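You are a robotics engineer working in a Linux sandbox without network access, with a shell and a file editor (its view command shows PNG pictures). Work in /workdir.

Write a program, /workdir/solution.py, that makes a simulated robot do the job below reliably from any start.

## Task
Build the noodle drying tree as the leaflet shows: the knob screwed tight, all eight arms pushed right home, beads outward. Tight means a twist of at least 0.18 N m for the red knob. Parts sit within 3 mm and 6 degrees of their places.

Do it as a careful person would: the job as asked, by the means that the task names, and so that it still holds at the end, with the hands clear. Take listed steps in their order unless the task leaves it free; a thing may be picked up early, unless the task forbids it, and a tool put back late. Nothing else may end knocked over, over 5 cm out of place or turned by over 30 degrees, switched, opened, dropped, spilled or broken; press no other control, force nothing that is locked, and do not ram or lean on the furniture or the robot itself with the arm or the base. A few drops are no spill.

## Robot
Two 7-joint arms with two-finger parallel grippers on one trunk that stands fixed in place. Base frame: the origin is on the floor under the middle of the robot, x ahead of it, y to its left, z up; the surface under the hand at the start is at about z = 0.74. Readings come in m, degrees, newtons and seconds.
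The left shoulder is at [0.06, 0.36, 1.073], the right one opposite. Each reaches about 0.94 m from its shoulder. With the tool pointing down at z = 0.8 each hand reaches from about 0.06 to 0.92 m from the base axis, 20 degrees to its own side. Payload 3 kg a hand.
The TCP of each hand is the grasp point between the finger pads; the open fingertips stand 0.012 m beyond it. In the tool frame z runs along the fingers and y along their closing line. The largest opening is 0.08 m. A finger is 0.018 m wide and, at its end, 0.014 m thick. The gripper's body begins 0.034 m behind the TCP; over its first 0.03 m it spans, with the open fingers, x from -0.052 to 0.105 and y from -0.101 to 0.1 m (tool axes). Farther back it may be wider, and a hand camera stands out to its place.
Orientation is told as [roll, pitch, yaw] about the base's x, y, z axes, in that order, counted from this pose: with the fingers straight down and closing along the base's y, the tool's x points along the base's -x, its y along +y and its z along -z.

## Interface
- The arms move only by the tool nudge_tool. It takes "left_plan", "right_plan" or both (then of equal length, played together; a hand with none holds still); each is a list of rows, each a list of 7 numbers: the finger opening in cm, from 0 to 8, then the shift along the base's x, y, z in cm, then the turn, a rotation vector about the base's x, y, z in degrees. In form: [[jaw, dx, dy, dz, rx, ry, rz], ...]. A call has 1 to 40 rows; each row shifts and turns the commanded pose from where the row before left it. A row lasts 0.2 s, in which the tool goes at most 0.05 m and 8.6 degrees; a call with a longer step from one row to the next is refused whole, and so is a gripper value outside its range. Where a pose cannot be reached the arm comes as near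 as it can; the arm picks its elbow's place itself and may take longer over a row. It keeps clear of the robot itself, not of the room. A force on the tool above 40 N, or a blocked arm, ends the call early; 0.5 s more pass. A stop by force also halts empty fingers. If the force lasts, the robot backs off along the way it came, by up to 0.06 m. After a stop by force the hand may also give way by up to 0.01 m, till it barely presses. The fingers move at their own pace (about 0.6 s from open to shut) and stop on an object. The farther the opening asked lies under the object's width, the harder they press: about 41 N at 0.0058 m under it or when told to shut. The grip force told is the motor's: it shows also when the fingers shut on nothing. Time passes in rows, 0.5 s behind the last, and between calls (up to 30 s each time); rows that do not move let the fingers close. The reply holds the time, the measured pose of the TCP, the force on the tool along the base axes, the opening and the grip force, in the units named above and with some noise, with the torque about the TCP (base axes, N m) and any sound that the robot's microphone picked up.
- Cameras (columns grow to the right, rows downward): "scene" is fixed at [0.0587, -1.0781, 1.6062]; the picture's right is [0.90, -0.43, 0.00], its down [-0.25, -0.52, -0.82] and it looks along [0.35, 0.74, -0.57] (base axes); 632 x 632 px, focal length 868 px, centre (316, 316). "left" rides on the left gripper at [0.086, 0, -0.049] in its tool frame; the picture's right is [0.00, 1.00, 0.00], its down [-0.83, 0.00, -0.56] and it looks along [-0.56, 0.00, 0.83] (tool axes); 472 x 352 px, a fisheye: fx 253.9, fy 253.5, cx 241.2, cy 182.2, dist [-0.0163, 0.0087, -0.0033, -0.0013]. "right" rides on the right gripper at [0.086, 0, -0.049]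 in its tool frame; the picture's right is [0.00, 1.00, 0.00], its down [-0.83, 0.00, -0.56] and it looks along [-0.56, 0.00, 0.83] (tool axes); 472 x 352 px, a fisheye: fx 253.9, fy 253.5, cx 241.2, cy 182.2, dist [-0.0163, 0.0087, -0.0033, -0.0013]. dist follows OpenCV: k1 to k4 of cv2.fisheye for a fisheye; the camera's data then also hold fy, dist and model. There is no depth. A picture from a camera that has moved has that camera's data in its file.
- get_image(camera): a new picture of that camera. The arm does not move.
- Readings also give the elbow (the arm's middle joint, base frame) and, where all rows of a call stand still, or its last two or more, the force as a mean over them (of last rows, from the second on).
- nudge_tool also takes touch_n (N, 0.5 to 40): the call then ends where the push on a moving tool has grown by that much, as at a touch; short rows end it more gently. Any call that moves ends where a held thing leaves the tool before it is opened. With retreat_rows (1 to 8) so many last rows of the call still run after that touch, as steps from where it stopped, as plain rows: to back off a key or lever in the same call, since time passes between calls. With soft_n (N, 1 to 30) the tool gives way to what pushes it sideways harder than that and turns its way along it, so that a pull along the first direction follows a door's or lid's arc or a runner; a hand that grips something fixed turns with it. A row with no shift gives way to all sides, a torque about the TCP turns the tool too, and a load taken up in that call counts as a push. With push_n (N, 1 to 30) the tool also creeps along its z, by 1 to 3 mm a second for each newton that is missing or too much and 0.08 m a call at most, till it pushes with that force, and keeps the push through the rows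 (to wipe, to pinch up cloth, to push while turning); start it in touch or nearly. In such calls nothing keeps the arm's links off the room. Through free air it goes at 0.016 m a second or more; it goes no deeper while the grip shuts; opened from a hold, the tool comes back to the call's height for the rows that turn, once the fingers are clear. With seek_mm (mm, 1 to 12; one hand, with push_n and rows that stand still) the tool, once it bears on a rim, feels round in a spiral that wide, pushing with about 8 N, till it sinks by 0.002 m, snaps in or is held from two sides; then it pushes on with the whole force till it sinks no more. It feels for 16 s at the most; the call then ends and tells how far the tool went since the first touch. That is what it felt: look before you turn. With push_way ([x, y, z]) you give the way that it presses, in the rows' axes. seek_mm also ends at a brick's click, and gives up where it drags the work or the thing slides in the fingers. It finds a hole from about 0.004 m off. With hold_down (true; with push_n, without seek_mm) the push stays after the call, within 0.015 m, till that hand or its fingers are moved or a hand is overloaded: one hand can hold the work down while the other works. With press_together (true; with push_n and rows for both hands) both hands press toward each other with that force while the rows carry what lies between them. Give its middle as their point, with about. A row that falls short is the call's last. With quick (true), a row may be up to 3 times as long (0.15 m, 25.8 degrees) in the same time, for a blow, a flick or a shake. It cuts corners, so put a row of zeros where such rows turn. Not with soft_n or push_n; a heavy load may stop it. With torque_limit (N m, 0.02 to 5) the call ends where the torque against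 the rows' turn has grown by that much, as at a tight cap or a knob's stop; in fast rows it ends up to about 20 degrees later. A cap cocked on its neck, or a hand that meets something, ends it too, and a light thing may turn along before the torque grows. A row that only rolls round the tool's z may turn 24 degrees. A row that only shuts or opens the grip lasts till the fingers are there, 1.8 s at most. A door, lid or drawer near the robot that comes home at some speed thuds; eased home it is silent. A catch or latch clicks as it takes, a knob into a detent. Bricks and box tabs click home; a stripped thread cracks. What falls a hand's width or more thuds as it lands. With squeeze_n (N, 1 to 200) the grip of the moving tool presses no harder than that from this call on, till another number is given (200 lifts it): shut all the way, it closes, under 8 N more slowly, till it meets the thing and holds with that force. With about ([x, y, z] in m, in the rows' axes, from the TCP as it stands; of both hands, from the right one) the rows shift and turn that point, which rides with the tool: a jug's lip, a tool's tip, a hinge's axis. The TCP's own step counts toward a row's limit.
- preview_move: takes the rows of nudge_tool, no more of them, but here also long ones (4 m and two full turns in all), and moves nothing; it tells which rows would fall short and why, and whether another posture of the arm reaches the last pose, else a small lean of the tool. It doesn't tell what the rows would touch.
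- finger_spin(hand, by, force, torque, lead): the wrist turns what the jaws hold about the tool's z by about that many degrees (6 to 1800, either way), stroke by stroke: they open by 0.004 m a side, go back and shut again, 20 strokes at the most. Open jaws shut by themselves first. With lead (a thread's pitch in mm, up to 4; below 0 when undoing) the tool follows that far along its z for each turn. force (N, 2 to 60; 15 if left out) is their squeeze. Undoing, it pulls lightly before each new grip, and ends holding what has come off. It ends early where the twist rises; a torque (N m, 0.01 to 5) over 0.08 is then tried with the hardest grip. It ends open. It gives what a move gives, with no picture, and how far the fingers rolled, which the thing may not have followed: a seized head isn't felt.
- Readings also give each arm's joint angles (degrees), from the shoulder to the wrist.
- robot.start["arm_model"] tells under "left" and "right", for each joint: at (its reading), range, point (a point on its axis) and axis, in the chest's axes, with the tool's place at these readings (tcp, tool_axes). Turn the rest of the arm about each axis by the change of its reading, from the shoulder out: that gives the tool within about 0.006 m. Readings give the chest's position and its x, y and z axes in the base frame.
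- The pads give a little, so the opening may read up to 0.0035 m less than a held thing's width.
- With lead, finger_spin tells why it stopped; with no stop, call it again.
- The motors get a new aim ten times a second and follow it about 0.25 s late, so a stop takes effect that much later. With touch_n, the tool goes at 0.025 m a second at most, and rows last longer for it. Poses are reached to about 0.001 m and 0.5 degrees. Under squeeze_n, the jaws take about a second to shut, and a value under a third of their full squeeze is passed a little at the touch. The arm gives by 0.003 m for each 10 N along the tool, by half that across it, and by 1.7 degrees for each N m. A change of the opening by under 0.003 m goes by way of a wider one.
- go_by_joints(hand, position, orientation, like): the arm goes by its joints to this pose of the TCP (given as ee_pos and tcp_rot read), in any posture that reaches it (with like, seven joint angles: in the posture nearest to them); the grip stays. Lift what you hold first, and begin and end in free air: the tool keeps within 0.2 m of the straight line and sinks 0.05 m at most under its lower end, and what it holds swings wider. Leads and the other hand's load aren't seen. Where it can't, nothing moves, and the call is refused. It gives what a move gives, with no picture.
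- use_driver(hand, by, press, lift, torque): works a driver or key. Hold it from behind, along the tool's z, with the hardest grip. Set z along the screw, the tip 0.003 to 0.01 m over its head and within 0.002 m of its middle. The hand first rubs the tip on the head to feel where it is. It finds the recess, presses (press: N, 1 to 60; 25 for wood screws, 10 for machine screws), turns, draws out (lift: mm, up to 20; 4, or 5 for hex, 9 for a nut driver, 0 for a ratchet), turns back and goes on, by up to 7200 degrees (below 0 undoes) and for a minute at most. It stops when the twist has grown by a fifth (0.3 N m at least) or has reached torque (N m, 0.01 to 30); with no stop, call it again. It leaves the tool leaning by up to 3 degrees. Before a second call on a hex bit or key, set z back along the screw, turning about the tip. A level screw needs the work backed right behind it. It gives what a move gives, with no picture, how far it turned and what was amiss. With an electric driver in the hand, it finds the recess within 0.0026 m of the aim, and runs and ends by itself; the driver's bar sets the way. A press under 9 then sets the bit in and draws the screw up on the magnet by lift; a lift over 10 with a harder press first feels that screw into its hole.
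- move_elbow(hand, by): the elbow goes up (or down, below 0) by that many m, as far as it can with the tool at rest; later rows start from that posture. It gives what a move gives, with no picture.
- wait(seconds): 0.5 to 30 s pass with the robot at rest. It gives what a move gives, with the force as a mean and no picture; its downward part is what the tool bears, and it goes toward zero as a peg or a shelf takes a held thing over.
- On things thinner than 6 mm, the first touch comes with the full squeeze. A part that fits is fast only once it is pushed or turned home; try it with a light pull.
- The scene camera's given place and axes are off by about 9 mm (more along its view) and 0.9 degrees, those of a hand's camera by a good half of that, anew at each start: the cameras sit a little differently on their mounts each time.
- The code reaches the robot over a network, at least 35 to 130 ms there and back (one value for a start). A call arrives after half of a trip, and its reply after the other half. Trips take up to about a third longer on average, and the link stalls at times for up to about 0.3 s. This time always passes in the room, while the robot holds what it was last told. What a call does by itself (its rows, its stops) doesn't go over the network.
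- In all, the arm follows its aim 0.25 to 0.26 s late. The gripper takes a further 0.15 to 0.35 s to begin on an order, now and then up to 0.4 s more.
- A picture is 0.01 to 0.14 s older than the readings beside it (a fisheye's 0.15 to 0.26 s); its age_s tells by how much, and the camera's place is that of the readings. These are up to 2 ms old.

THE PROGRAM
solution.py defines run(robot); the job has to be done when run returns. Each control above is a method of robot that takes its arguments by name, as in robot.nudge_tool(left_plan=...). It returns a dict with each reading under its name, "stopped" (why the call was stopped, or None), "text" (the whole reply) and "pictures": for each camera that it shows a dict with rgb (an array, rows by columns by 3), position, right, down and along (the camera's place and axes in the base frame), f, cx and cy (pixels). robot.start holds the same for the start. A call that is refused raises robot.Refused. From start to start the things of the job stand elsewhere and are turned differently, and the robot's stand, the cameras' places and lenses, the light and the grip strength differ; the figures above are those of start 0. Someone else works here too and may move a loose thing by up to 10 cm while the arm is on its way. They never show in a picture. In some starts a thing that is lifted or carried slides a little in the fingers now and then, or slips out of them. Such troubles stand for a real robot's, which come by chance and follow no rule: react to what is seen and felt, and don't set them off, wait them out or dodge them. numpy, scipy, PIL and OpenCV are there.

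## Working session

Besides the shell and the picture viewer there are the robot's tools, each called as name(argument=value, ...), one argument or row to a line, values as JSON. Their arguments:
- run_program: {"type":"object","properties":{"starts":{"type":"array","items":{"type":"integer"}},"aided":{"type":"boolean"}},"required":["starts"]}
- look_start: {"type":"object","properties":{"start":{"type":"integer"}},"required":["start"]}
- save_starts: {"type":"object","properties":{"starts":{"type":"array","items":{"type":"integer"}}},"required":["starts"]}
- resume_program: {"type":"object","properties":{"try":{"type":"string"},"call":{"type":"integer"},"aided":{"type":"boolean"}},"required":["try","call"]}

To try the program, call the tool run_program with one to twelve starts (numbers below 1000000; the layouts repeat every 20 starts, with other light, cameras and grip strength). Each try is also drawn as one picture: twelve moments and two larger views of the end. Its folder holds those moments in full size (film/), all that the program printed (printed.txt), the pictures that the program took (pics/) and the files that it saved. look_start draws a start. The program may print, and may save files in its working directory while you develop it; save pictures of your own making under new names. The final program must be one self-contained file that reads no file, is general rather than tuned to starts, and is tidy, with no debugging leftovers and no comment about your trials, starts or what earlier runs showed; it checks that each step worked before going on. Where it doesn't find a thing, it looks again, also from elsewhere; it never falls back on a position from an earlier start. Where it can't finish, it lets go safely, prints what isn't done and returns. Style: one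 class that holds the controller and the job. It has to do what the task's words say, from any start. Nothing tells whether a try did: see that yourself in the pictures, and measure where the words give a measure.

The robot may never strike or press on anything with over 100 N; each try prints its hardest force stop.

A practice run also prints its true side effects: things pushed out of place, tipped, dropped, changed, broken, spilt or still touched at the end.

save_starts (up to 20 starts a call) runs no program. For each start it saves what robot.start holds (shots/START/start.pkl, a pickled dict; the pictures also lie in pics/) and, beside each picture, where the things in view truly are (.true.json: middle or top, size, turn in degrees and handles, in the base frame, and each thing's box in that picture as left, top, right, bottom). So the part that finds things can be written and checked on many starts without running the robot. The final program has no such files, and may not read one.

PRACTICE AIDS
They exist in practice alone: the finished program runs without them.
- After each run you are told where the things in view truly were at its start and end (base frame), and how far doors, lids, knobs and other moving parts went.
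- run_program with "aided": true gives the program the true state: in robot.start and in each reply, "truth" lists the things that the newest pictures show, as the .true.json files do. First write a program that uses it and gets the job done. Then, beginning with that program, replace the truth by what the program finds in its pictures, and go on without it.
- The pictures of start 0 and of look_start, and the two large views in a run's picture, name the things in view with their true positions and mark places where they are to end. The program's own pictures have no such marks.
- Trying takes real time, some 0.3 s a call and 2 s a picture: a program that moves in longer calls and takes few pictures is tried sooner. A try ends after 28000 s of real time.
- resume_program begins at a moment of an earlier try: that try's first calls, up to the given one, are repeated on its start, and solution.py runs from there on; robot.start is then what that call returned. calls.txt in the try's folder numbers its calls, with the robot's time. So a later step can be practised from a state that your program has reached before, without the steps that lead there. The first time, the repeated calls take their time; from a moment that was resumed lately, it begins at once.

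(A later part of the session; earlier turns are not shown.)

```bash
cd /workdir; cat > dev/ctx.sh <<'E'
#!/bin/bash
# ctx.sh run pattern before after [nth]
awk -v pat="$2" -v n=${5:-1} '$0~pat{c++; if(c==n){print NR; exit}}' /workdir/runs/$1/trace.txt | { read L; sed -n "$((L-$3>1?L-$3:1)),$((L+$4))p" /workdir/runs/$1/trace.txt; } | grep -v '^!!' | sed -e 's/nudge_ //; s/  */ /g; s/([0-9.]*s)//; s/TRUE hub/TH/; s/ (right hand)//; s/ (left hand)//; s/drying arm in tool/arm/; s/touch_n/tn/' | { if [ -z "$Q" ]; then sed -e 's/ q\[[^]]*\]//'; else cat; fi; } | cut -c1-${W:-190}
E
chmod +x dev/ctx.sh; Q=1 W=330 dev/ctx.sh 026_start6 SETBACK 14 0; echo; dev/ctx.sh 026_start6 SETBACK 8 0 2; grep -n "force on the tool\|blocked" runs/026_start6/trace.txt | cut -c1-300; echo; dev/ctx.sh 026_start10 SETBACK 8 0 2; echo;  dev/ctx.sh 026_start4 SETBACK 12 0 1;  dev/ctx.sh 026_start4 SETBACK 14 0 3
```

```text
review ['post'] False set() proud [] 
fit_upright DONE post call 161 
STEP call 161 t221
choose_grip hub left grip [-0.6 -0.3 39.9]z[ 0.15 0.09 -0.98]x30.0 seat -90 
 #163 t227 l n21 p[523.9 -3.9 840.6] F[-0.3, 1.0, -0.2] w0.0597 q[ 40 28 0 115 -13 42 -56] 
 #165 picture 34 left 
refine hub sup 0.77 sh[0.72 1. nan] sc 0.37 d[-0.05 0.16 0. 0.01 -0. -0.02] [523.9 -2.6 739.9]z[0. 0. 1.]x44.6 
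 #166 t230 l n8 p[524.2 -3. 806.5] F[0.1, -0.3, 0.0] w0.0597 q[ 40 32 0 114 -14 38 -54] {'tn': 6} 
 #167 t231 l n2 p[524. -3. 807.7] F[-0.4, -0.8, -0.4] w0.0597 q[ 40 32 -1 114 -14 38 -54] 
 #168 t234 l n9 p[523.9 -3.1 779.7] F[0.0, -0.8, 2.5] w0.0597 q[ 40 36 -1 114 -15 36 -53] {'tn': 5} 
 #169 t234 l n4 p[523.8 -3.4 779.7] F[0.1, -1.1, 0.6] w0.0371 q[ 40 36 -1 113 -15 36 -53] row 1: the force on the tool passed its limit at 40 N (the readings are from after the stop) {'stops so far': '1, the hardest at 40 N'}
 #170 t236 l n4 p[523.8 -3.4 779.7] F[0.2, 0.3, -1.4] w0.06 q[ 40 36 -1 113 -15 36 -53] {'stops so far': '1, the hardest at 40 N'}
 #171 t238 l n7 p[523.7 -3.5 829.5] F[0.0, 0.1, 0.4] w0.06 q[ 40 30 0 115 -14 41 -54] {'stops so far': '1, the hardest at 40 N'}
SETBACK RuntimeError('the fingers did not close on the hub') ['fit_upright', 'carry_on', 'fetch', 'grasp']

route_costs l n5 worst 2.2 cost 2.7 
route_costs l n27 worst 1.2 cost 1.4 
 #341 t658 l n27 p[ 877. 26.5 1039. ] F[0.0, 0.1, -0.4] w0.0091 {'stops so far': '1, the hardest at 40 N'}
 #342 t659 wait r n0 p[ 359.4 -500.5 1139.8] F[0.3, 0.9, -0.5] w0.0221 {'seconds': 0.5} {'stops so far': '1, the hardest at 40 N'}
 #343 picture 59 left arm [-19.29 -0.43 -1.54] tilt 90 TH [740. 14.] 140.0 2:-0.1/2
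measure_load arm n1 first sup 0.68 sh[0.91 0.56] sc 0.28 change [-0.4 0.06 0.34][ 0.01 -0. -0.05]
see_fitted hub False sup 0.00 sh[0.] sc inf d[0. 0. 0. 0. 0. 0.] hub [740.6 13.8 949.8]z[ 0. -0. 1.]x48.7 
SETBACK RuntimeError('the tree is not where it was') ['fit_arm', 'line_up']
156:  #169 t234 nudge_ l n4 p[523.8  -3.4 779.7] F[0.1, -1.1, 0.6] w0.0371 q[ 40  36  -1 113 -15  36 -53]  row 1 (left hand): the force on the tool passed its limit at 40 N (the readings are from after the stop) {'stops so far': '1, the hardest at 40 N'}

 #299 t644 r n9 p[674.5 196.4 764.8] F[-0.3, -0.2, -1.1] w0.0219 {'tn': 5} 
 #300 t646 r n4 p[674.6 196.3 764.7] F[0.0, -0.3, -1.0] w0.009 
 #301 t648 r n7 p[673.6 195.4 805. ] F[-0.3, 0.7, 0.4] w0.009 
 #303 t653 r n20 p[ 897.2 -85.2 1036.5] F[0.3, 0.6, -0.3] w0.009 
 #305 picture 54 right arm [-18.79 -0.05 -7.26] tilt 90 TH [755. -96.] 95.0 
measure_load arm n1 first sup 0.78 sh[0.85 0.76] sc 0.47 change [ 1.63 -0.2 -1.94][ 0.03 0.04 -0.08]
see_fitted hub False sup 0.00 sh[0.] sc inf d[0. 0. 0. 0. 0. 0.] hub [755. -96.6 949.5]z[ 0. -0. 1.]x5.0 
SETBACK RuntimeError('the tree is not where it was') ['fit_arm', 'line_up']

plan_arm left hole 5 rod 2 grip [-1.3 -3.7 70.9]z[ 0.33 0.92 -0.23]x-110.0 roll -58 cost 2.6 
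 #397 t822 r n21 p[ 361.2 -500. 1139.9] F[-0.6, 0.1, 0.3] w0.0221 
 #399 t828 l n22 p[364.4 108.5 820.8] F[-0.9, -0.7, 0.4] w0.0214 
 #401 picture 69 left arm [-10.39 -10.02 56.05] tilt 90 TH [ 328. -161.] 105.0 7:-0.1/3 0:-0.0/3 1:0.4/3 6:0.2/2 2:-0.0/2
refine arm sup 0.91 sh[0.9 1. ] sc 0.22 d[ 0.17 -0.83 0.03 0. -0. 0.04] [294.1 96.5 762.5]z[ 0.98 0.19 -0. ]x-78.8 
 #402 t831 l n8 p[364.2 106.4 793. ] F[-1.0, 0.0, -0.4] w0.0214 {'tn': 6} 
 #403 t832 l n2 p[364.4 108.8 793. ] F[0.3, -0.3, -0.1] w0.0214 
 #404 t833 l n2 p[363.3 109.8 794.3] F[-1.2, -0.8, 0.6] w0.0214 
 #405 t836 l n9 p[363. 109.4 766.7] F[-1.1, 0.1, 0.4] w0.0216 {'tn': 5} row 9: touch 
 #406 t837 l n4 p[363.1 109.6 766.7] F[-0.1, 0.5, -0.7] w0.0214 
 #407 t839 l n7 p[362.4 110.3 816.4] F[0.2, -0.1, -0.8] w0.0214 
SETBACK RuntimeError('the fingers did not close on the arm') ['fit_arm', 'fetch', 'grasp']
refine arm sup 0.92 sh[0.97 0.72] sc 0.22 d[ 0.01 -0.28 0.03 -0. 0.01 0.07] [293.9 96.4 762.5]z[ 0.98 0.19 -0. ]x-78.9 
 #541 t1044 l n8 p[371.9 111.1 793.8] F[0.0, 0.3, -0.3] w0.0216 {'tn': 6} 
 #542 t1047 l n9 p[370.7 110.5 765.1] F[-0.5, 0.1, -0.8] w0.0216 {'tn': 5} 
 #543 t1049 l n4 p[370.8 110.6 765.1] F[0.2, -0.1, -0.5] w0.0085 
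 #544 t1051 l n7 p[370.9 110.3 805.6] F[-0.6, 0.3, 0.8] w0.0085 
 #546 t1057 l n29 p[ 259. -273. 1040.] F[-0.1, 0.7, -0.6] w0.0085 
 #548 picture 97 left arm [-8.59 0.45 2.25] tilt 90 TH [ 325. -162.] 105.0 3:0.0/2 7:-0.1/2 0:-0.0/2 1:0.4/2 6:0.2/2 2:0.9/2
measure_load arm n1 first sup 0.64 sh[0.88 0.51] sc 0.50 change [ 0.39 0.22 -0.75][0.01 0.03 0.07]
see_fitted hub True sup 0.84 sh[0.84] sc 0.09 d[ 0. 0. 0.01 -0.37 0.49 -0. ] hub [ 326.3 -160. 949.7]z[0.01 0.01 1. ]x16.2 
 #549 t1062 l n16 p[ 261.8 -272.3 966.8] F[1.2, 0.1, 0.0] w0.0085 {'tn': 5} 
 #551 picture 98 left arm [-8.91 0.32 2.01] tilt 90 TH [ 325. -162.] 105.0 3:0.0/2 7:-0.1/2 5:35.2/0 0:-0.0/2 1:0.4/2 6:0.2/2 2:0.9/2
measure_load arm n1 first sup 0.66 sh[0.96 0.51] sc 0.35 change [ 0.15 0.01 -0.22][ 0. 0.02 -0. ]
see_fitted hub False sup 0.00 sh[0.] sc inf d[0. 0. 0. 0. 0. 0.] hub [ 326.3 -160. 949.7]z[0.01 0.01 1. ]x16.2 
SETBACK RuntimeError('the tree is not where it was') ['fit_arm', 'line_up']
```

```bash
cd /workdir; ls; wc -l src/*.py dev/*; cat src/a_geom.py
```

```text
dev
pics
runs
shots
solution.py
src
start0
     235 src/a_geom.py
     357 src/b_vision.py
     506 src/c_class.py
     438 src/d_job.py
       1 dev/D.pkl
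       2 dev/Dl.pkl
    7254 dev/a.png
    3744 dev/b.png
      44 dev/base.py
      33 dev/base2.py
      16 dev/bd.py
      22 dev/c1.py
      31 dev/cam.py
       3 dev/ctx.sh
      28 dev/e1.py
      28 dev/e10.py
      34 dev/e11.py
      17 dev/e12.py
      43 dev/e2.py
      26 dev/e3.py
      24 dev/e4.py
      22 dev/e5.py
       6 dev/e6.py
      12 dev/e7.py
      16 dev/e8.py
      15 dev/e9.py
       3 dev/ed.py
      84 dev/eng.py
      11 dev/h1.py
      10 dev/h2.py
     113 dev/hooks.py
      16 dev/ih.py
      20 dev/k1.py
      33 dev/k2.py
     333 dev/lay.pkl
      14 dev/lay.py
      15 dev/lv.py
   12033 dev/m0.png
   12309 dev/m12.png
    4631 dev/m18.png
   12194 dev/m6.png
       2 dev/mk.sh
      11 dev/mont.py
      10 dev/mv.py
      35 dev/off.py
       1 dev/off0r.npy
       5 dev/r1.py
       2 dev/r2.py
       7 dev/r3.py
      28 dev/r4.py
      11 dev/rv.py
      22 dev/show.py
      37 dev/t1.py
      15 dev/t2.py
      47 dev/t3.py
      13 dev/t4.py
      46 dev/t5.py
      12 dev/t6.py
      16 dev/t7.py
       3 dev/tr.sh
      11 dev/v1.py
       8 dev/v2.py
   55118 total
"""Builds the noodle drying tree: post into the foot, hub, knob, then the eight arms.

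Lengths are in metres and angles in degrees. A pose is a 4 x 4 matrix. Every part has its own
frame with z along its axis and the origin at the end that goes in first.
"""
import functools
import itertools
from collections import Counter
from types import SimpleNamespace

import cv2
import numpy as np
from scipy import ndimage
from scipy.optimize import linear_sum_assignment
from scipy.spatial.transform import Rotation

HANDS = ("left", "right")
OTHER = {"left": "right", "right": "left"}
UP = np.array([0.0, 0.0, 1.0])
inv = np.linalg.inv
norm = np.linalg.norm


# ---------------------------------------------------------------- poses

def unit(v):
    return v / np.maximum(norm(v, axis=-1, keepdims=True), 1e-12)


def move(*offset):
    pose = np.eye(4)
    pose[:3, 3] = np.ravel(offset)
    return pose


def turn(*vector):
    pose = np.eye(4)
    pose[:3, :3] = Rotation.from_rotvec(np.ravel(vector), degrees=True).as_matrix()
    return pose


def yawed(angle):
    return turn(0, 0, angle)


def rotvec(poses):
    return Rotation.from_matrix(poses[..., :3, :3]).as_rotvec(degrees=True)


def apply(pose, points):
    return np.asarray(points) @ np.swapaxes(pose[..., :3, :3], -1, -2) + (
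        pose[..., None, :3, 3] if pose.ndim > 2 else pose[:3, 3])


def heading(vector):
    return np.degrees(np.arctan2(vector[1], vector[0]))


def wrap(angle, period=360):
    return (angle + period / 2) % period - period / 2


def twist_between(start, end):
    """The part of the turn from start to end that goes about the vertical."""
    quat = Rotation.from_matrix(end[:3, :3] @ start[:3, :3].T).as_quat()
    return wrap(2 * np.degrees(np.arctan2(quat[2], quat[3])))


def rows_to(start, end, step, way_round=0):
    """Poses on the straight way to end and one more at rest; way_round adds whole turns about the vertical."""
    twist = twist_between(start, end)
    tilt = rotvec(yawed(-twist) @ end @ inv(start))
    twist += 360 * way_round
    offset = end[:3, 3] - start[:3, 3]
    count = int(np.ceil(max(norm(offset) / step, np.hypot(twist, norm(tilt)) / 7.5, 1e-3)))
    shares = np.minimum(np.arange(1, count + 2) / count, 1)[:, None]
    turns = Rotation.from_rotvec(shares * UP * twist, degrees=True) * Rotation.from_rotvec(shares * tilt, degrees=True)
    poses = np.tile(np.eye(4), (count + 1, 1, 1))
    poses[:, :3, :3] = turns.as_matrix() @ start[:3, :3]
    poses[:, :3, 3] = start[:3, 3] + shares * offset
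    return poses


def evened(poses):
    """The rows after the first pose, with overlong ones split and no more than one at rest in a row."""
    rows, resting = [], True
    for start, end in zip(poses, poses[1:]):
        still = np.allclose(start, end, atol=1e-6)
        if norm((end - start)[:3, 3]) > 0.048:
            rows.extend(rows_to(start, end, 0.045)[:-1])
        elif not (still and resting):
            rows.append(end)
        resting = still
    return np.array(rows or poses[-1:])


DOWN = turn(0, 180, 0)
LYING = turn(0, 90, 0)


# ---------------------------------------------------------------- the robot's arms and hands

EASY_POSTURE = np.array([0.0, 15, 0, 120, 0, 50, 0])
CAMERA_MOUNT = move(0.086, 0, -0.049) @ turn(0, -34.17, 0) @ yawed(90)
PALM_BOXES = np.array([
    [[-0.030, -0.103, -0.105], [0.030, 0.103, -0.034]],
    [[-0.052, -0.040, -0.085], [0.000, 0.040, -0.043]],
    [[0.000, -0.022, -0.095], [0.112, 0.022, -0.049]],
    [[-0.045, -0.045, -0.200], [0.045, 0.045, -0.100]],
])


def finger_boxes(opening):
    half = opening / 2
    one = np.array([[[-0.009, half, -0.020], [0.009, half + 0.014, 0.012]],
                    [[-0.011, half, -0.036], [0.011, half + 0.026, -0.020]]])
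    return np.concatenate([one, np.sort(one * [1, -1, 1], axis=1)])


def arm_from_model(model, chest):
    tool = move(model["tcp"])
    tool[:3, :3] = Rotation.from_matrix(np.array(model["tool_axes"]).T).as_matrix()
    axes = unit(np.array(model["axis"]) @ chest[:3, :3].T)
    low, high = np.array(model["range"]).T
    return SimpleNamespace(at=np.array(model["at"]), low=low, high=high, axes=axes,
                           points=apply(chest, model["point"]), tool=chest @ tool,
                           cross=np.cross(np.eye(3), axes[:, None]))


def forward(arm, joints):
    """Tool poses and the joints' points and axes for a batch of joint angles."""
    angles = np.radians(joints - arm.at)[..., None, None]
    turns = np.eye(3) + np.sin(angles) * arm.cross + (1 - np.cos(angles)) * (arm.cross @ arm.cross)
    steps = np.tile(np.eye(4), (len(joints), 7, 1, 1))
    steps[..., :3, :3] = turns
    steps[..., :3, 3] = arm.points - np.einsum("njab,jb->nja", turns, arm.points)
    for j in range(1, 7):
        steps[:, j] = steps[:, j - 1] @ steps[:, j]
    points = np.einsum("njab,jb->nja", steps[..., :3, :3], arm.points) + steps[..., :3, 3]
    return steps[:, 6] @ arm.tool, points, np.einsum("njab,jb->nja", steps[..., :3, :3], arm.axes)


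def inverse(arm, goals, joints, rounds, relax=0.0, free_roll=False):
    """Damped least squares from the given joints; returns the joints and what is still missing."""
    low, high = arm.low.copy(), arm.high.copy()
    if free_roll:
        low[6], high[6] = -np.inf, np.inf
    for round_no in range(rounds + 1):
        tools, points, axes = forward(arm, joints)
        change = goals[:, :3, :3] @ np.swapaxes(tools[:, :3, :3], 1, 2)
        error = np.c_[goals[:, :3, 3] - tools[:, :3, 3], 0.2 * np.radians(rotvec(change))]
        miss = norm(error, axis=1)
        if round_no == rounds:
            break
        error *= np.minimum(1, 0.1 / np.maximum(miss, 1e-9))[:, None]
        jacobian = np.concatenate([np.cross(axes, tools[:, None, :3, 3] - points), 0.2 * axes], 2)
        pull = np.radians(EASY_POSTURE - joints) * [0.3, 0, 1, 0, 0.3, 0, 0] * relax * (round_no < rounds - 4)
        error -= np.einsum("nja,nj->na", jacobian, pull)
        gram = np.swapaxes(jacobian, 1, 2) @ jacobian + 2e-4 * np.eye(6)
        step = pull + (jacobian @ np.linalg.solve(gram, error[..., None]))[..., 0]
        joints = np.clip(joints + np.degrees(np.clip(step, -0.5, 0.5)), low, high)
    if free_roll:
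        middle = (arm.low[6] + arm.high[6]) / 2
        joints[:, 6] = middle + wrap(joints[:, 6] - middle)
    return joints, miss


def posture_for(arm, goals):
    """The relaxed, elbow-up joint angles for each goal, and by how much they miss it."""
    offset = goals[:, :3, 3] - arm.points[0]
    bearing = np.degrees(np.arctan2(offset[:, 1], offset[:, 0]))
    seed = np.tile(EASY_POSTURE, (len(goals), 1))
    zero = forward(arm, EASY_POSTURE[None])[0][0, :3, 3] - arm.points[0]
    seed[:, 0] = wrap(bearing - heading(zero)) * arm.axes[0, 2]
    tools, _, axes = forward(arm, seed)
    change = Rotation.from_matrix(goals[:, :3, :3] @ np.swapaxes(tools[:, :3, :3], 1, 2)).as_quat()
    seed[:, 6] = 2 * np.degrees(np.arctan2((change[:, :3] * axes[:, 6]).sum(1), change[:, 3]))
    return inverse(arm, goals, seed, 22, relax=0.4, free_roll=True)


def strain(arm, joints, miss):
    """Cost of postures: out of reach, near a joint's end, nearly stretched, or with the wrist about to flip."""
    room = np.minimum(joints - arm.low, arm.high - joints)
    tight = np.maximum(0, 1 - room / [20, 15, 20, 8, 20, 15, 20])
    stretched = np.maximum(0, (70 - joints[:, 3]) / 28)
    flipping = np.clip((35 - joints[:, 5]) / 25, 0, 2)
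    return 6 * (tight ** 2).sum(1) + 3 * stretched ** 3 + 4 * flipping ** 2 + 4000 * np.maximum(0, miss - 0.0015)


def link_balls(arm, joints):
    """Balls (centres, radii) that cover the wrist and the forearm."""
    tools, points, axes = forward(arm, joints)
    wrist, elbow = points[:, 5], points[:, 3]
    flange = tools[:, :3, 3] - 0.21 * tools[:, :3, 2]
    centres = [flange, flange - 0.035 * tools[:, :3, 2], wrist + 0.04 * axes[:, 5], wrist - 0.04 * axes[:, 5]]
    centres += [wrist + share * (elbow - wrist) for share in (0.2, 0.4, 0.65)]
    return np.stack(centres, 1), np.array([0.055, 0.055, 0.06, 0.06, 0.085, 0.08, 0.07])


def parking_of(arm, table):
    """Where an idle hand waits: its pose, the arm's posture there, and generous balls round the arm."""
    shoulder = arm.points[0]
    pose = move(shoulder[0] + 0.3, shoulder[1] + 0.14 * np.sign(shoulder[1]), table + 0.4) @ DOWN
    joints = posture_for(arm, pose[None])[0]
    centres, radii = link_balls(arm, joints)
    palm = apply(pose, [[0, -0.06, -0.05], [0, 0.06, -0.05], [0.07, 0, -0.07], [0, 0, -0.13]])
    return SimpleNamespace(pose=pose, joints=joints[0],
                           balls=np.r_[np.c_[centres[0], radii + 0.025], np.c_[palm, np.full(4, 0.085)]])


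def box_gaps(tools, boxes, balls):
    """Distance from each ball to the nearest of the boxes, for each tool pose."""
    local = ((balls[:, :3] - tools[:, None, :3, 3]) @ tools[:, :3, :3]).astype(np.float32)
    nearest = np.full(local.shape[:2], np.inf, np.float32)
    for low, high in boxes.astype(np.float32):
        outside = np.maximum(np.abs(local - (low + high) / 2) - (high - low) / 2, 0)
        nearest = np.minimum(nearest, np.einsum("nmk,nmk->nm", outside, outside))
    return np.sqrt(nearest) - balls[:, 3]


def ball_gaps(centres, radii, balls):
    """Distance from each ball to the nearest of a moving set of balls, for each place of the set."""
    squares = ((centres ** 2).sum(2)[..., None] + (balls[:, :3] ** 2).sum(1) - 2 * centres @ balls[:, :3].T)
    return (np.sqrt(np.maximum(squares, 0)) - radii[:, None]).min(1) - balls[:, 3]


def lowest(tools, boxes):
    middle, half = boxes.mean(1), (boxes[:, 1] - boxes[:, 0]) / 2
    return (tools[:, 2, 3, None] + tools[:, 2, :3] @ middle.T - np.abs(tools[:, 2, :3]) @ half.T).min(1)


def squeeze(gap, wanted):
    """Cost of a gap that is smaller than wanted; steep once the things would touch."""
    short = np.maximum(0, 1 - gap / wanted)
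    return 4 * short ** 2 + np.where(gap <= 0, 30 - 2000 * gap, 0)
```

```bash
cd /workdir; cat src/b_vision.py
```

```text
# ---------------------------------------------------------------- the parts

SOCKET_FLOOR, SOCKET_TOP = 0.025, 0.055
POST_SHOULDER, POST_TENON, POST_LENGTH = 0.185, 0.222, 0.231
HUB_RADIUS, HUB_HEIGHT, HOLE_HEIGHT, HOLE_BOTTOM = 0.038, 0.038, 0.013, 0.014
BEAD_PLACE, REST_HEIGHT, THREAD_TRAVEL = 0.130, 0.0227, 0.006

EDGE_COLOURS = {
    "green": (-0.3, 1, -0.7), "wood": (1, 0, -1), "red": (1, -1, 0), "dark": (-0.33, -0.34, -0.33),
    "light": (0.33, 0.34, 0.33), "brown": (-0.2, -0.4, -0.4),
}


def solid(profile_mm, sides, colour):
    """A turned or square body, given as (height, radius) pairs, with its convex edges."""
    z, r = np.array(profile_mm, float).T / 1000
    angle = (np.arange(sides) + 0.5) * 2 * np.pi / sides
    corner = r * (np.sqrt(2) if sides == 4 else 1)
    corners = np.stack([np.outer(corner, np.cos(angle)), np.outer(corner, np.sin(angle)),
                        np.outer(z, np.ones(sides))], -1)
    facing, dz, dr = angle + np.pi / sides, np.diff(z), np.diff(r)
    faces = unit(np.stack([np.outer(dz, np.cos(facing)), np.outer(dz, np.sin(facing)),
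                           np.outer(-dr, np.ones(sides))], -1))
    cap = np.tile(UP, (1, sides, 1))
    bands = np.concatenate([-cap, faces, cap])
    ring, rising = np.diff(np.arctan2(np.r_[-1, -dr, 1], np.r_[0, dz, 0])) > 1e-6, dz > 1e-4
    pairs = [(corners[ring], corners[:-1][rising]), (np.roll(corners, -1, 1)[ring], corners[1:][rising]),
             (bands[:-1][ring], faces[rising]), (bands[1:][ring], np.roll(faces, 1, 1)[rising])]
    edges = [np.concatenate([half.reshape(-1, 3) for half in pair]) for pair in pairs]
    return SimpleNamespace(z=z, r=r, square=sides == 4, colour=colour, edges=edges)


def mouth(pose, radius_mm, square):
    """The rim of a dark hole that opens along the pose's z."""
    if square:
        outward = np.repeat([[1.0, 0, 0], [0, 1, 0], [-1, 0, 0], [0, -1, 0]], 9, 0)
        points = outward + np.tile(np.linspace(-0.8, 0.8, 9), 4)[:, None] * np.cross(UP, outward)
    else:
        angle = np.arange(16) * np.pi / 8
        points = outward = np.c_[np.cos(angle), np.sin(angle), 0 * angle]
    return SimpleNamespace(colour="dark", edges=None, facing=pose[:3, 2],
                           points=apply(pose, points * radius_mm / 1000), outward=outward @ pose[:3, :3].T)


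def hole_pose(number):
    """Where an arm sits in the hub's frame when it is right home."""
    return yawed(45 * number) @ move(HOLE_BOTTOM, 0, HOLE_HEIGHT) @ LYING


SHAPES = {
    "foot": [solid([(0, 85), (22.4, 85), (22.9, 84.5)], 96, "light"),
             solid([(19, 21), (55, 21)], 4, "brown"), mouth(move(0, 0, SOCKET_TOP), 12.5, True)],
    "post": [solid([(0, 10.2), (1.8, 12), (185, 12), (185.01, 7), (219, 7), (222, 4)], 4, "wood")],
    "hub": [solid([(0, 38), (25.3, 38), (25.31, 16.8), (38, 16.8)], 64, "green"),
            mouth(move(0, 0, HUB_HEIGHT), 7.3, True)]
           + [mouth(hole_pose(k) @ move(0, 0, 0.0236), 6.8, False) for k in range(8)],
    "knob": [solid([(0, 12), (10, 12), (10.01, 12.6), (12.3, 16), (25.6, 16), (31, 11.8), (34, 5)], 48, "red")],
    "arm": [solid([(0, 3.5), (1.5, 5), (123, 5)], 48, "wood"),
            solid([(130 - 8.6 * np.cos(a), 8.7 * np.sin(a)) for a in np.radians(np.arange(15, 180, 15))], 24, "red")],
}

# What shows well of the parts in the hand, and once they are built in.
HELD_SHAPES = dict(SHAPES, knob=[solid([(0.2, 11.8), (10, 11.8), (10.01, 12.6), (12.3, 15.8), (16, 15.8)], 48, "red")])
FITTED_SHAPES = {
    "post": [solid([(30, 12), (185, 12), (185.01, 7), (219, 7), (222, 4)], 4, "wood")],
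    "hub": SHAPES["hub"][:1],
    "knob": SHAPES["knob"],
    "arm": [solid([(26, 5), (123, 5)], 48, "wood"), SHAPES["arm"][1]],
}
SEATS = {"post": np.eye(4), "hub": move(0, 0, POST_SHOULDER), "knob": move(0, 0, POST_SHOULDER + HUB_HEIGHT)}


def balls_along(first, last, radius, pitch=0.008):
    z = np.linspace(first, last, int(np.ceil((last - first) / pitch)) + 1)
    return np.c_[0 * z, 0 * z, z, radius + 0 * z]


def balls_round(z, ring, radius, count):
    angle = np.arange(count) * 2 * np.pi / count
    return np.c_[ring * np.cos(angle), ring * np.sin(angle), z + 0 * angle, radius + 0 * angle]


BULK = {
    "foot": np.r_[balls_round(0.009, 0.072, 0.016, 24), balls_round(0.009, 0.045, 0.016, 14),
                  balls_round(0.044, 0.016, 0.015, 8)],
    "post": np.r_[balls_along(0.012, 0.173, 0.016, 0.014), balls_along(0.19, 0.222, 0.01)],
    "hub": np.r_[balls_round(0.013, 0.025, 0.014, 16), balls_round(0.03, 0.008, 0.01, 6)],
    "knob": balls_along(0.01, 0.018, 0.017),
    "arm": np.r_[balls_along(0.004, 0.12, 0.0055), balls_along(BEAD_PLACE, BEAD_PLACE, 0.009)],
}


def bulk(kind, pose):
    return np.c_[apply(pose, BULK[kind][:, :3]), BULK[kind][:, 3]]


def rings(*radii):
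    angle = np.arange(12) * np.pi / 6
    return np.concatenate([radius * np.c_[np.cos(angle + radius), np.sin(angle + radius)] for radius in radii])


def lines(first, last, *sides):
    return np.array([(u, v) for u in np.linspace(first, last, 8) for v in sides], float)


# How each part looks from above: its resting pose, the number of headings to try, the place on its
# axis that is searched for, and spots round that place (in mm) that must or must not have a tint.
PATTERNS = {
    "foot": (np.eye(4), 1, 0, [
        ("white", True, rings(50, 65, 76)), ("table", True, rings(95, 102)), ("white", False, rings(4, 12))]),
    "hub": (np.eye(4), 1, 0, [
        ("green", True, rings(14, 24, 33)), ("green", False, rings(45, 52)), ("white", False, rings(46, 53))]),
    "knob": (np.eye(4), 1, 0, [
        ("red", True, rings(5, 12)), ("red", True, rings(13)), ("red", False, rings(22, 28)),
        ("white", False, rings(23, 29)), ("wood", False, rings(20, 26))]),
    "post": (move(0, 0, 0.012) @ LYING, 120, 0.1, [
        ("wood", True, rings(4, 9)), ("wood", True, lines(-96, -40, -8, 8)), ("wood", True, lines(20, 80, -8, 8)),
        ("wood", True, lines(60, 116, -3, 3)), ("wood", False, lines(92, 120, -12, 12)),
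        ("wood", False, lines(-98, 80, -21, 21)), ("wood", False, lines(-120, -105, -6, 6))]),
    "arm": (move(0, 0, REST_HEIGHT) @ LYING, 180, BEAD_PLACE, [
        ("red", True, rings(2, 4.5)), ("wood", True, lines(-126, -70, -2, 2)), ("wood", True, lines(-65, -13, -2, 2)),
        ("red", False, rings(15)), ("wood", False, lines(-125, -15, -12, 12))]),
}


# ---------------------------------------------------------------- pictures

TABLE_COLOUR = np.array([60.0, 79.0, 98.0])


def nudged(values):
    """A small pose change from three shifts in mm and three turns in degrees."""
    return move(np.asarray(values[:3]) / 1000) @ turn(values[3:6])


def project(lens, points):
    """Pixels of points that are given in the fisheye camera's own axes."""
    across = norm(points[..., :2], axis=-1) + 1e-12
    angle = np.minimum(np.arctan2(across, points[..., 2]), 1.5)
    bent = angle * np.polyval(np.r_[lens.dist[::-1], 1], angle ** 2)
    return points[..., :2] * (bent / across)[..., None] * lens.focal + lens.centre


def sample(image, pixels):
    flat = pixels.reshape(-1, pixels.shape[-2], 2).astype(np.float32)
    values = cv2.remap(image, flat[..., 0], flat[..., 1], cv2.INTER_LINEAR)
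    return values.reshape(pixels.shape[:-1] + image.shape[2:])


def clear_pixels(lens, size, mount, opening):
    """Marks the pixels that show the room rather than the hand or the lens's dark corners."""
    mask = np.zeros(size, np.uint8)
    cv2.circle(mask, tuple(int(c) for c in lens.centre), int(1.05 * lens.focal[0]), 1, -1)
    mask[:3], mask[-3:], mask[:, :3], mask[:, -3:] = 0, 0, 0, 0
    grid = np.array(list(itertools.product(np.linspace(0, 1, 3), repeat=3)))
    knuckle = np.array([[-0.011, opening / 2 + 0.01, -0.036], [0.011, opening / 2 + 0.035, -0.026]])
    boxes = [*finger_boxes(opening), PALM_BOXES[0], knuckle, np.sort(knuckle * [1, -1, 1], axis=0)]
    for low, high in boxes:
        corners = project(lens, apply(inv(mount), low - 0.001 + grid * (high - low + 0.002)))
        if high[1] - low[1] < 0.1:
            cv2.fillConvexPoly(mask, cv2.convexHull(np.round(corners).astype(np.int32)), 0)
    return mask.astype(np.float32)


def masked(view, camera, balls):
    """The view without the pixels that the balls cover."""
    clear, local = view.clear.copy(), apply(inv(camera), balls[:, :3])
    radii = 1.15 * view.lens.focal[0] * balls[:, 3] / norm(local, axis=1)
    for pixel, radius in zip(project(view.lens, local), radii):
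        cv2.circle(clear, (round(pixel[0]), round(pixel[1])), round(radius) + 2, 0, -1)
    return SimpleNamespace(**{**vars(view), "clear": clear})


def tints(rgb):
    """How much each pixel of a white-balanced picture looks like each material, from 0 to 1."""
    def above(value, limit, soft):
        return np.clip((value - limit) / soft + 0.5, 0, 1)

    red, green, blue = np.moveaxis(np.log(rgb + 8), -1, 0)
    warm, cool, bright = red - green, blue - green, green - np.log(TABLE_COLOUR[1] + 8)
    return {
        "table": above(-warm, 0.12, 0.06) * above(cool, 0.07, 0.06),
        "white": above(bright, 0.25, 0.15) * above(0.13, abs(warm), 0.06) * above(0.14, abs(cool), 0.06),
        "green": above(-warm, 0.14, 0.08) * above(-cool, 0.03, 0.08),
        "red": above(warm, 0.45, 0.15) * above(cool, -0.14, 0.08) * above(red, np.log(65), 0.3),
        "wood": above(warm, 0.05, 0.06) * above(0.42, warm, 0.1) * above(-cool, 0.1, 0.06) * above(bright, -0.4, 0.3),
    }


def seen_from_above(views, cameras, xs, ys, height):
    """Maps of the tints on a level plane, blended from the views in which each spot shows."""
    plane = np.stack([*np.meshgrid(xs, ys), np.full((len(ys), len(xs)), height)], -1)
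    total, maps = 1e-6, {}
    for view, camera in zip(views, cameras):
        local = apply(inv(camera), plane)
        pixels = project(view.lens, local)
        weight = (sample(view.well_clear, pixels) > 0.99) * (0.4 / norm(local, axis=-1)) ** 8
        total = total + weight
        for name, image in view.tints.items():
            maps[name] = maps.get(name, 0) + weight * sample(image, pixels)
    return {name: (values / total).astype(np.float32) for name, values in maps.items()}


def match_pattern(kind, maps, xs, ys, table):
    """All places in the maps that look like the part, best first, as (score, pose) pairs."""
    resting, headings, middle, pattern = PATTERNS[kind]
    pitch, border = 1000 * (xs[1] - xs[0]), 60
    width = len(xs) + 2 * border
    flat = {name: np.pad(maps[name], border).ravel() for name, _, _ in pattern}

    def rate(cells, terms, angle):
        score = 1
        for name, wanted, spots in terms:
            steps = np.round(spots @ yawed(angle)[:2, :2].T / pitch).astype(int) @ [1, width]
            share = flat[name][cells[:, None] + steps].mean(1)
            score = score * (share if wanted else 1 - share)
        return score

    cells = np.flatnonzero(np.pad(maps["on table"], border))
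    rough = rate(cells, pattern[:1], 0)
    cells = cells[np.argsort(-rough)[:min(30000 // min(headings, 15), (rough > 0.4).sum())]]
    scores = np.array([rate(cells, pattern, k * 360 / headings) for k in range(headings)])
    best, places = scores.max(0), np.c_[xs[cells % width - border], ys[cells // width - border]]
    found = []
    while len(best) and best.max() > 0.22:
        k = best.argmax()
        place = move(*places[k], table) @ yawed(scores[:, k].argmax() * 360 / headings)
        found.append((float(best[k]), place @ resting @ move(0, 0, -middle)))
        best[norm(places - places[k], axis=1) < (0.016 if kind == "arm" else 0.06)] = 0
    return found


def table_area(table_tint):
    """The filled outline of the largest patch of the table's colour."""
    labels, _ = ndimage.label(ndimage.binary_opening(table_tint > 0.5, iterations=2))
    area = np.zeros(labels.shape, np.uint8)
    if labels.any():
        rows, columns = np.nonzero(labels == np.bincount(labels[labels > 0]).argmax())
        cv2.fillConvexPoly(area, cv2.convexHull(np.c_[columns, rows].astype(np.int32)), 1)
    return area > 0


def standing_things(views, cameras, table):
    """Balls over everything that stands on the table: what no view can see past to the table."""
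    xs, ys, heights = np.arange(0.1, 1.3, 0.02), np.arange(-0.9, 0.9, 0.02), np.arange(0.01, 0.29, 0.025)
    grid = np.stack(np.meshgrid(xs, ys, table + heights, indexing="ij"), -1).transpose(2, 1, 0, 3)
    free = np.zeros(grid.shape[:3], bool)
    for view, camera in zip(views, cameras):
        free |= sample(view.tints["table"] * view.well_clear, project(view.lens, apply(inv(camera), grid))) > 0.5
    ceiling = 0.06 + 2.2 * 0.02 * ndimage.distance_transform_edt(~free[0])
    filled = np.logical_and.accumulate(~free, 0) & (heights[:, None, None] < ceiling)
    filled &= ndimage.binary_erosion(table_area(free[0] * 1.0))
    shell = filled & ~ndimage.binary_erosion(filled, border_value=1)
    return np.c_[grid[shell], np.full(shell.sum(), 0.015)]


def contour(piece, eye):
    """Points on a piece's outline as seen from eye, with the outward direction across the line of sight at each."""
    if piece.edges is None:
        shown = slice(None if unit(eye - piece.points.mean(0)) @ piece.facing > 0.4 else 0)
        outward = unit(np.cross(np.cross(piece.facing, piece.outward), eye - piece.points))
        return piece.points[shown], outward[shown]
    first, last, one, other = piece.edges
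    a, b = ((eye - first) * one).sum(1), ((eye - first) * other).sum(1)
    rim = a * b < 0
    first, last = first[rim], last[rim]
    outward = unit(abs(b[rim, None]) * one[rim] + abs(a[rim, None]) * other[rim])
    counts = np.maximum(1, np.round(norm(last - first, axis=1) / 0.0015)).astype(int)
    edge = np.repeat(np.arange(len(counts)), counts)
    share = (np.arange(counts.sum()) - np.repeat(np.cumsum(counts) - counts, counts) + 0.5) / counts[edge]
    return first[edge] + share[:, None] * (last - first)[edge], outward[edge]


def outline(shape, pose, view):
    """The visible outline of a shape whose pose is given in the camera's axes."""
    eye = inv(pose)[:3, 3]
    rows = []
    for number, piece in enumerate(shape):
        points, outward = contour(piece, eye)
        steps = np.arange(0.005 if piece.edges is None else -0.1, 0.1, 0.002)
        sight = (points + 0.0006 * outward)[:, None] + unit(eye - points)[:, None] * steps[:, None]
        shown = np.ones(len(points), bool)
        for other in shape:
            if other.edges is not None:
                radius = abs(sight[..., :2]).max(-1) if other.square else norm(sight[..., :2], axis=-1)
                inside = radius < np.interp(sight[..., 2], other.z, other.r, left=-1, right=-1)
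                shown &= ~(inside & ((steps > 0) | (other.colour == piece.colour))).any(1)
        rows.append((points[shown], outward[shown], np.full(shown.sum(), number)))
    points, outward, pieces = (np.concatenate(column) for column in zip(*rows))
    pixels = project(view.lens, apply(pose, points))
    along = project(view.lens, apply(pose, points + 1e-4 * unit(np.cross(outward, eye - points)))) - pixels
    normals = unit(along[:, ::-1] * [1, -1])
    shown = sample(view.clear, pixels[None])[0] > 0.99 if len(points) else np.zeros(0, bool)
    return points[shown], pixels[shown], normals[shown], pieces[shown]


def edge_offsets(view, pixels, normals, colours, reach):
    """How far along each normal the strongest fitting edge lies, and whether there is one."""
    steps = np.arange(-reach - 2, reach + 2.01, 0.5)
    line = pixels[:, None] + normals[:, None] * steps[:, None]
    side = normals[:, None, ::-1] * [-1, 1]
    profile = sum((sample(view.rgb, line + k * side) * colours[:, None]).sum(-1) for k in (-1, 0, 1)) / 3
    fall = -2 * ndimage.gaussian_filter1d(profile, 1.5, axis=1, order=1)
    peak = fall[:, 3:-3].argmax(1) + 3
    before, top, after = (fall[np.arange(len(peak)), peak + k] for k in (-1, 0, 1))
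    offsets = steps[peak] + 0.25 * (before - after) / np.minimum(before - 2 * top + after, -1e-6)
    return offsets, (top > 2.5) & (top >= before) & (top >= after)


def fit_outline(shape, views, place, spread, reaches):
    """Moves a shape until its outline lies on the pictures' edges.

    place(values, view) gives the shape's pose in that view's camera; the values start at zero and
    are expected within spread. Returns them with the share of the outline that found its edge.
    """
    spread = np.array(spread, float)
    values = np.zeros(len(spread))
    colours = np.array([EDGE_COLOURS[piece.colour] for piece in shape])
    for reach in reaches:
        slopes, offsets, found, pieces = [], [], [], []
        for view in views:
            points, pixels, normals, piece = outline(shape, place(values, view), view)
            if len(points):
                offset, good = edge_offsets(view, pixels, normals, colours[piece], reach)
                moved = [project(view.lens, apply(place(values + 0.01 * step, view), points))
                         for step in np.diag(spread)]
                slopes.append(((np.array(moved) - pixels) * normals).sum(2).T / 0.01)
                offsets.append(offset), found.append(good), pieces.append(piece)
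        if sum(map(len, offsets)) < 20:
            return SimpleNamespace(values=values, support=0.0, shares=np.zeros(len(shape)), scatter=np.inf)
        slopes, offsets, found, pieces = map(np.concatenate, (slopes, offsets, found, pieces))
        step = np.zeros(len(spread))
        for scale in np.geomspace(reach, max(0.4, reach / 6), 12):
            weights = 0.5 * found / (1 + ((offsets - slopes @ step) / scale) ** 2) ** 2
            step = np.linalg.solve(slopes.T @ (slopes * weights[:, None]) + np.eye(len(spread)),
                                   slopes.T @ (weights * offsets) - values / spread)
        values = values + step * spread
    misses = np.where(found, abs(offsets - slopes @ step), np.inf)
    shares = np.array([np.mean(misses[pieces == k] < 1) if (pieces == k).sum() > 7 else np.nan
                       for k in range(len(shape))])
    return SimpleNamespace(values=values, support=np.mean(misses < 1), shares=shares, scatter=np.median(misses))


def bore_offset(view, hub, hole):
    """How many degrees round the hub a hole's black bore lies from its expected place, times a weight; and the weight."""
    angles, heights = np.meshgrid(np.arange(-17, 17.1, 0.5), HOLE_HEIGHT + np.arange(-0.005, 0.0061, 0.001))
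    radius, pose = HUB_RADIUS - 0.0012, hub @ yawed(45 * hole)
    wall = np.stack([radius * np.cos(np.radians(angles)), radius * np.sin(np.radians(angles)), heights], -1)
    eye = unit(inv(pose)[:3, 3] - [HUB_RADIUS, 0, HOLE_HEIGHT])
    pixels = project(view.lens, apply(pose, wall))
    if eye[0] < max(0.12, 1.3 * abs(eye[1])) or sample(view.clear, pixels).min() < 0.99:
        return np.zeros(2)
    shade = sample(view.rgb[..., 1], pixels)
    dark = np.maximum(0, 0.5 - shade / np.percentile(shade, 75))
    return np.array([(dark * angles).mean(), dark.mean()])
```

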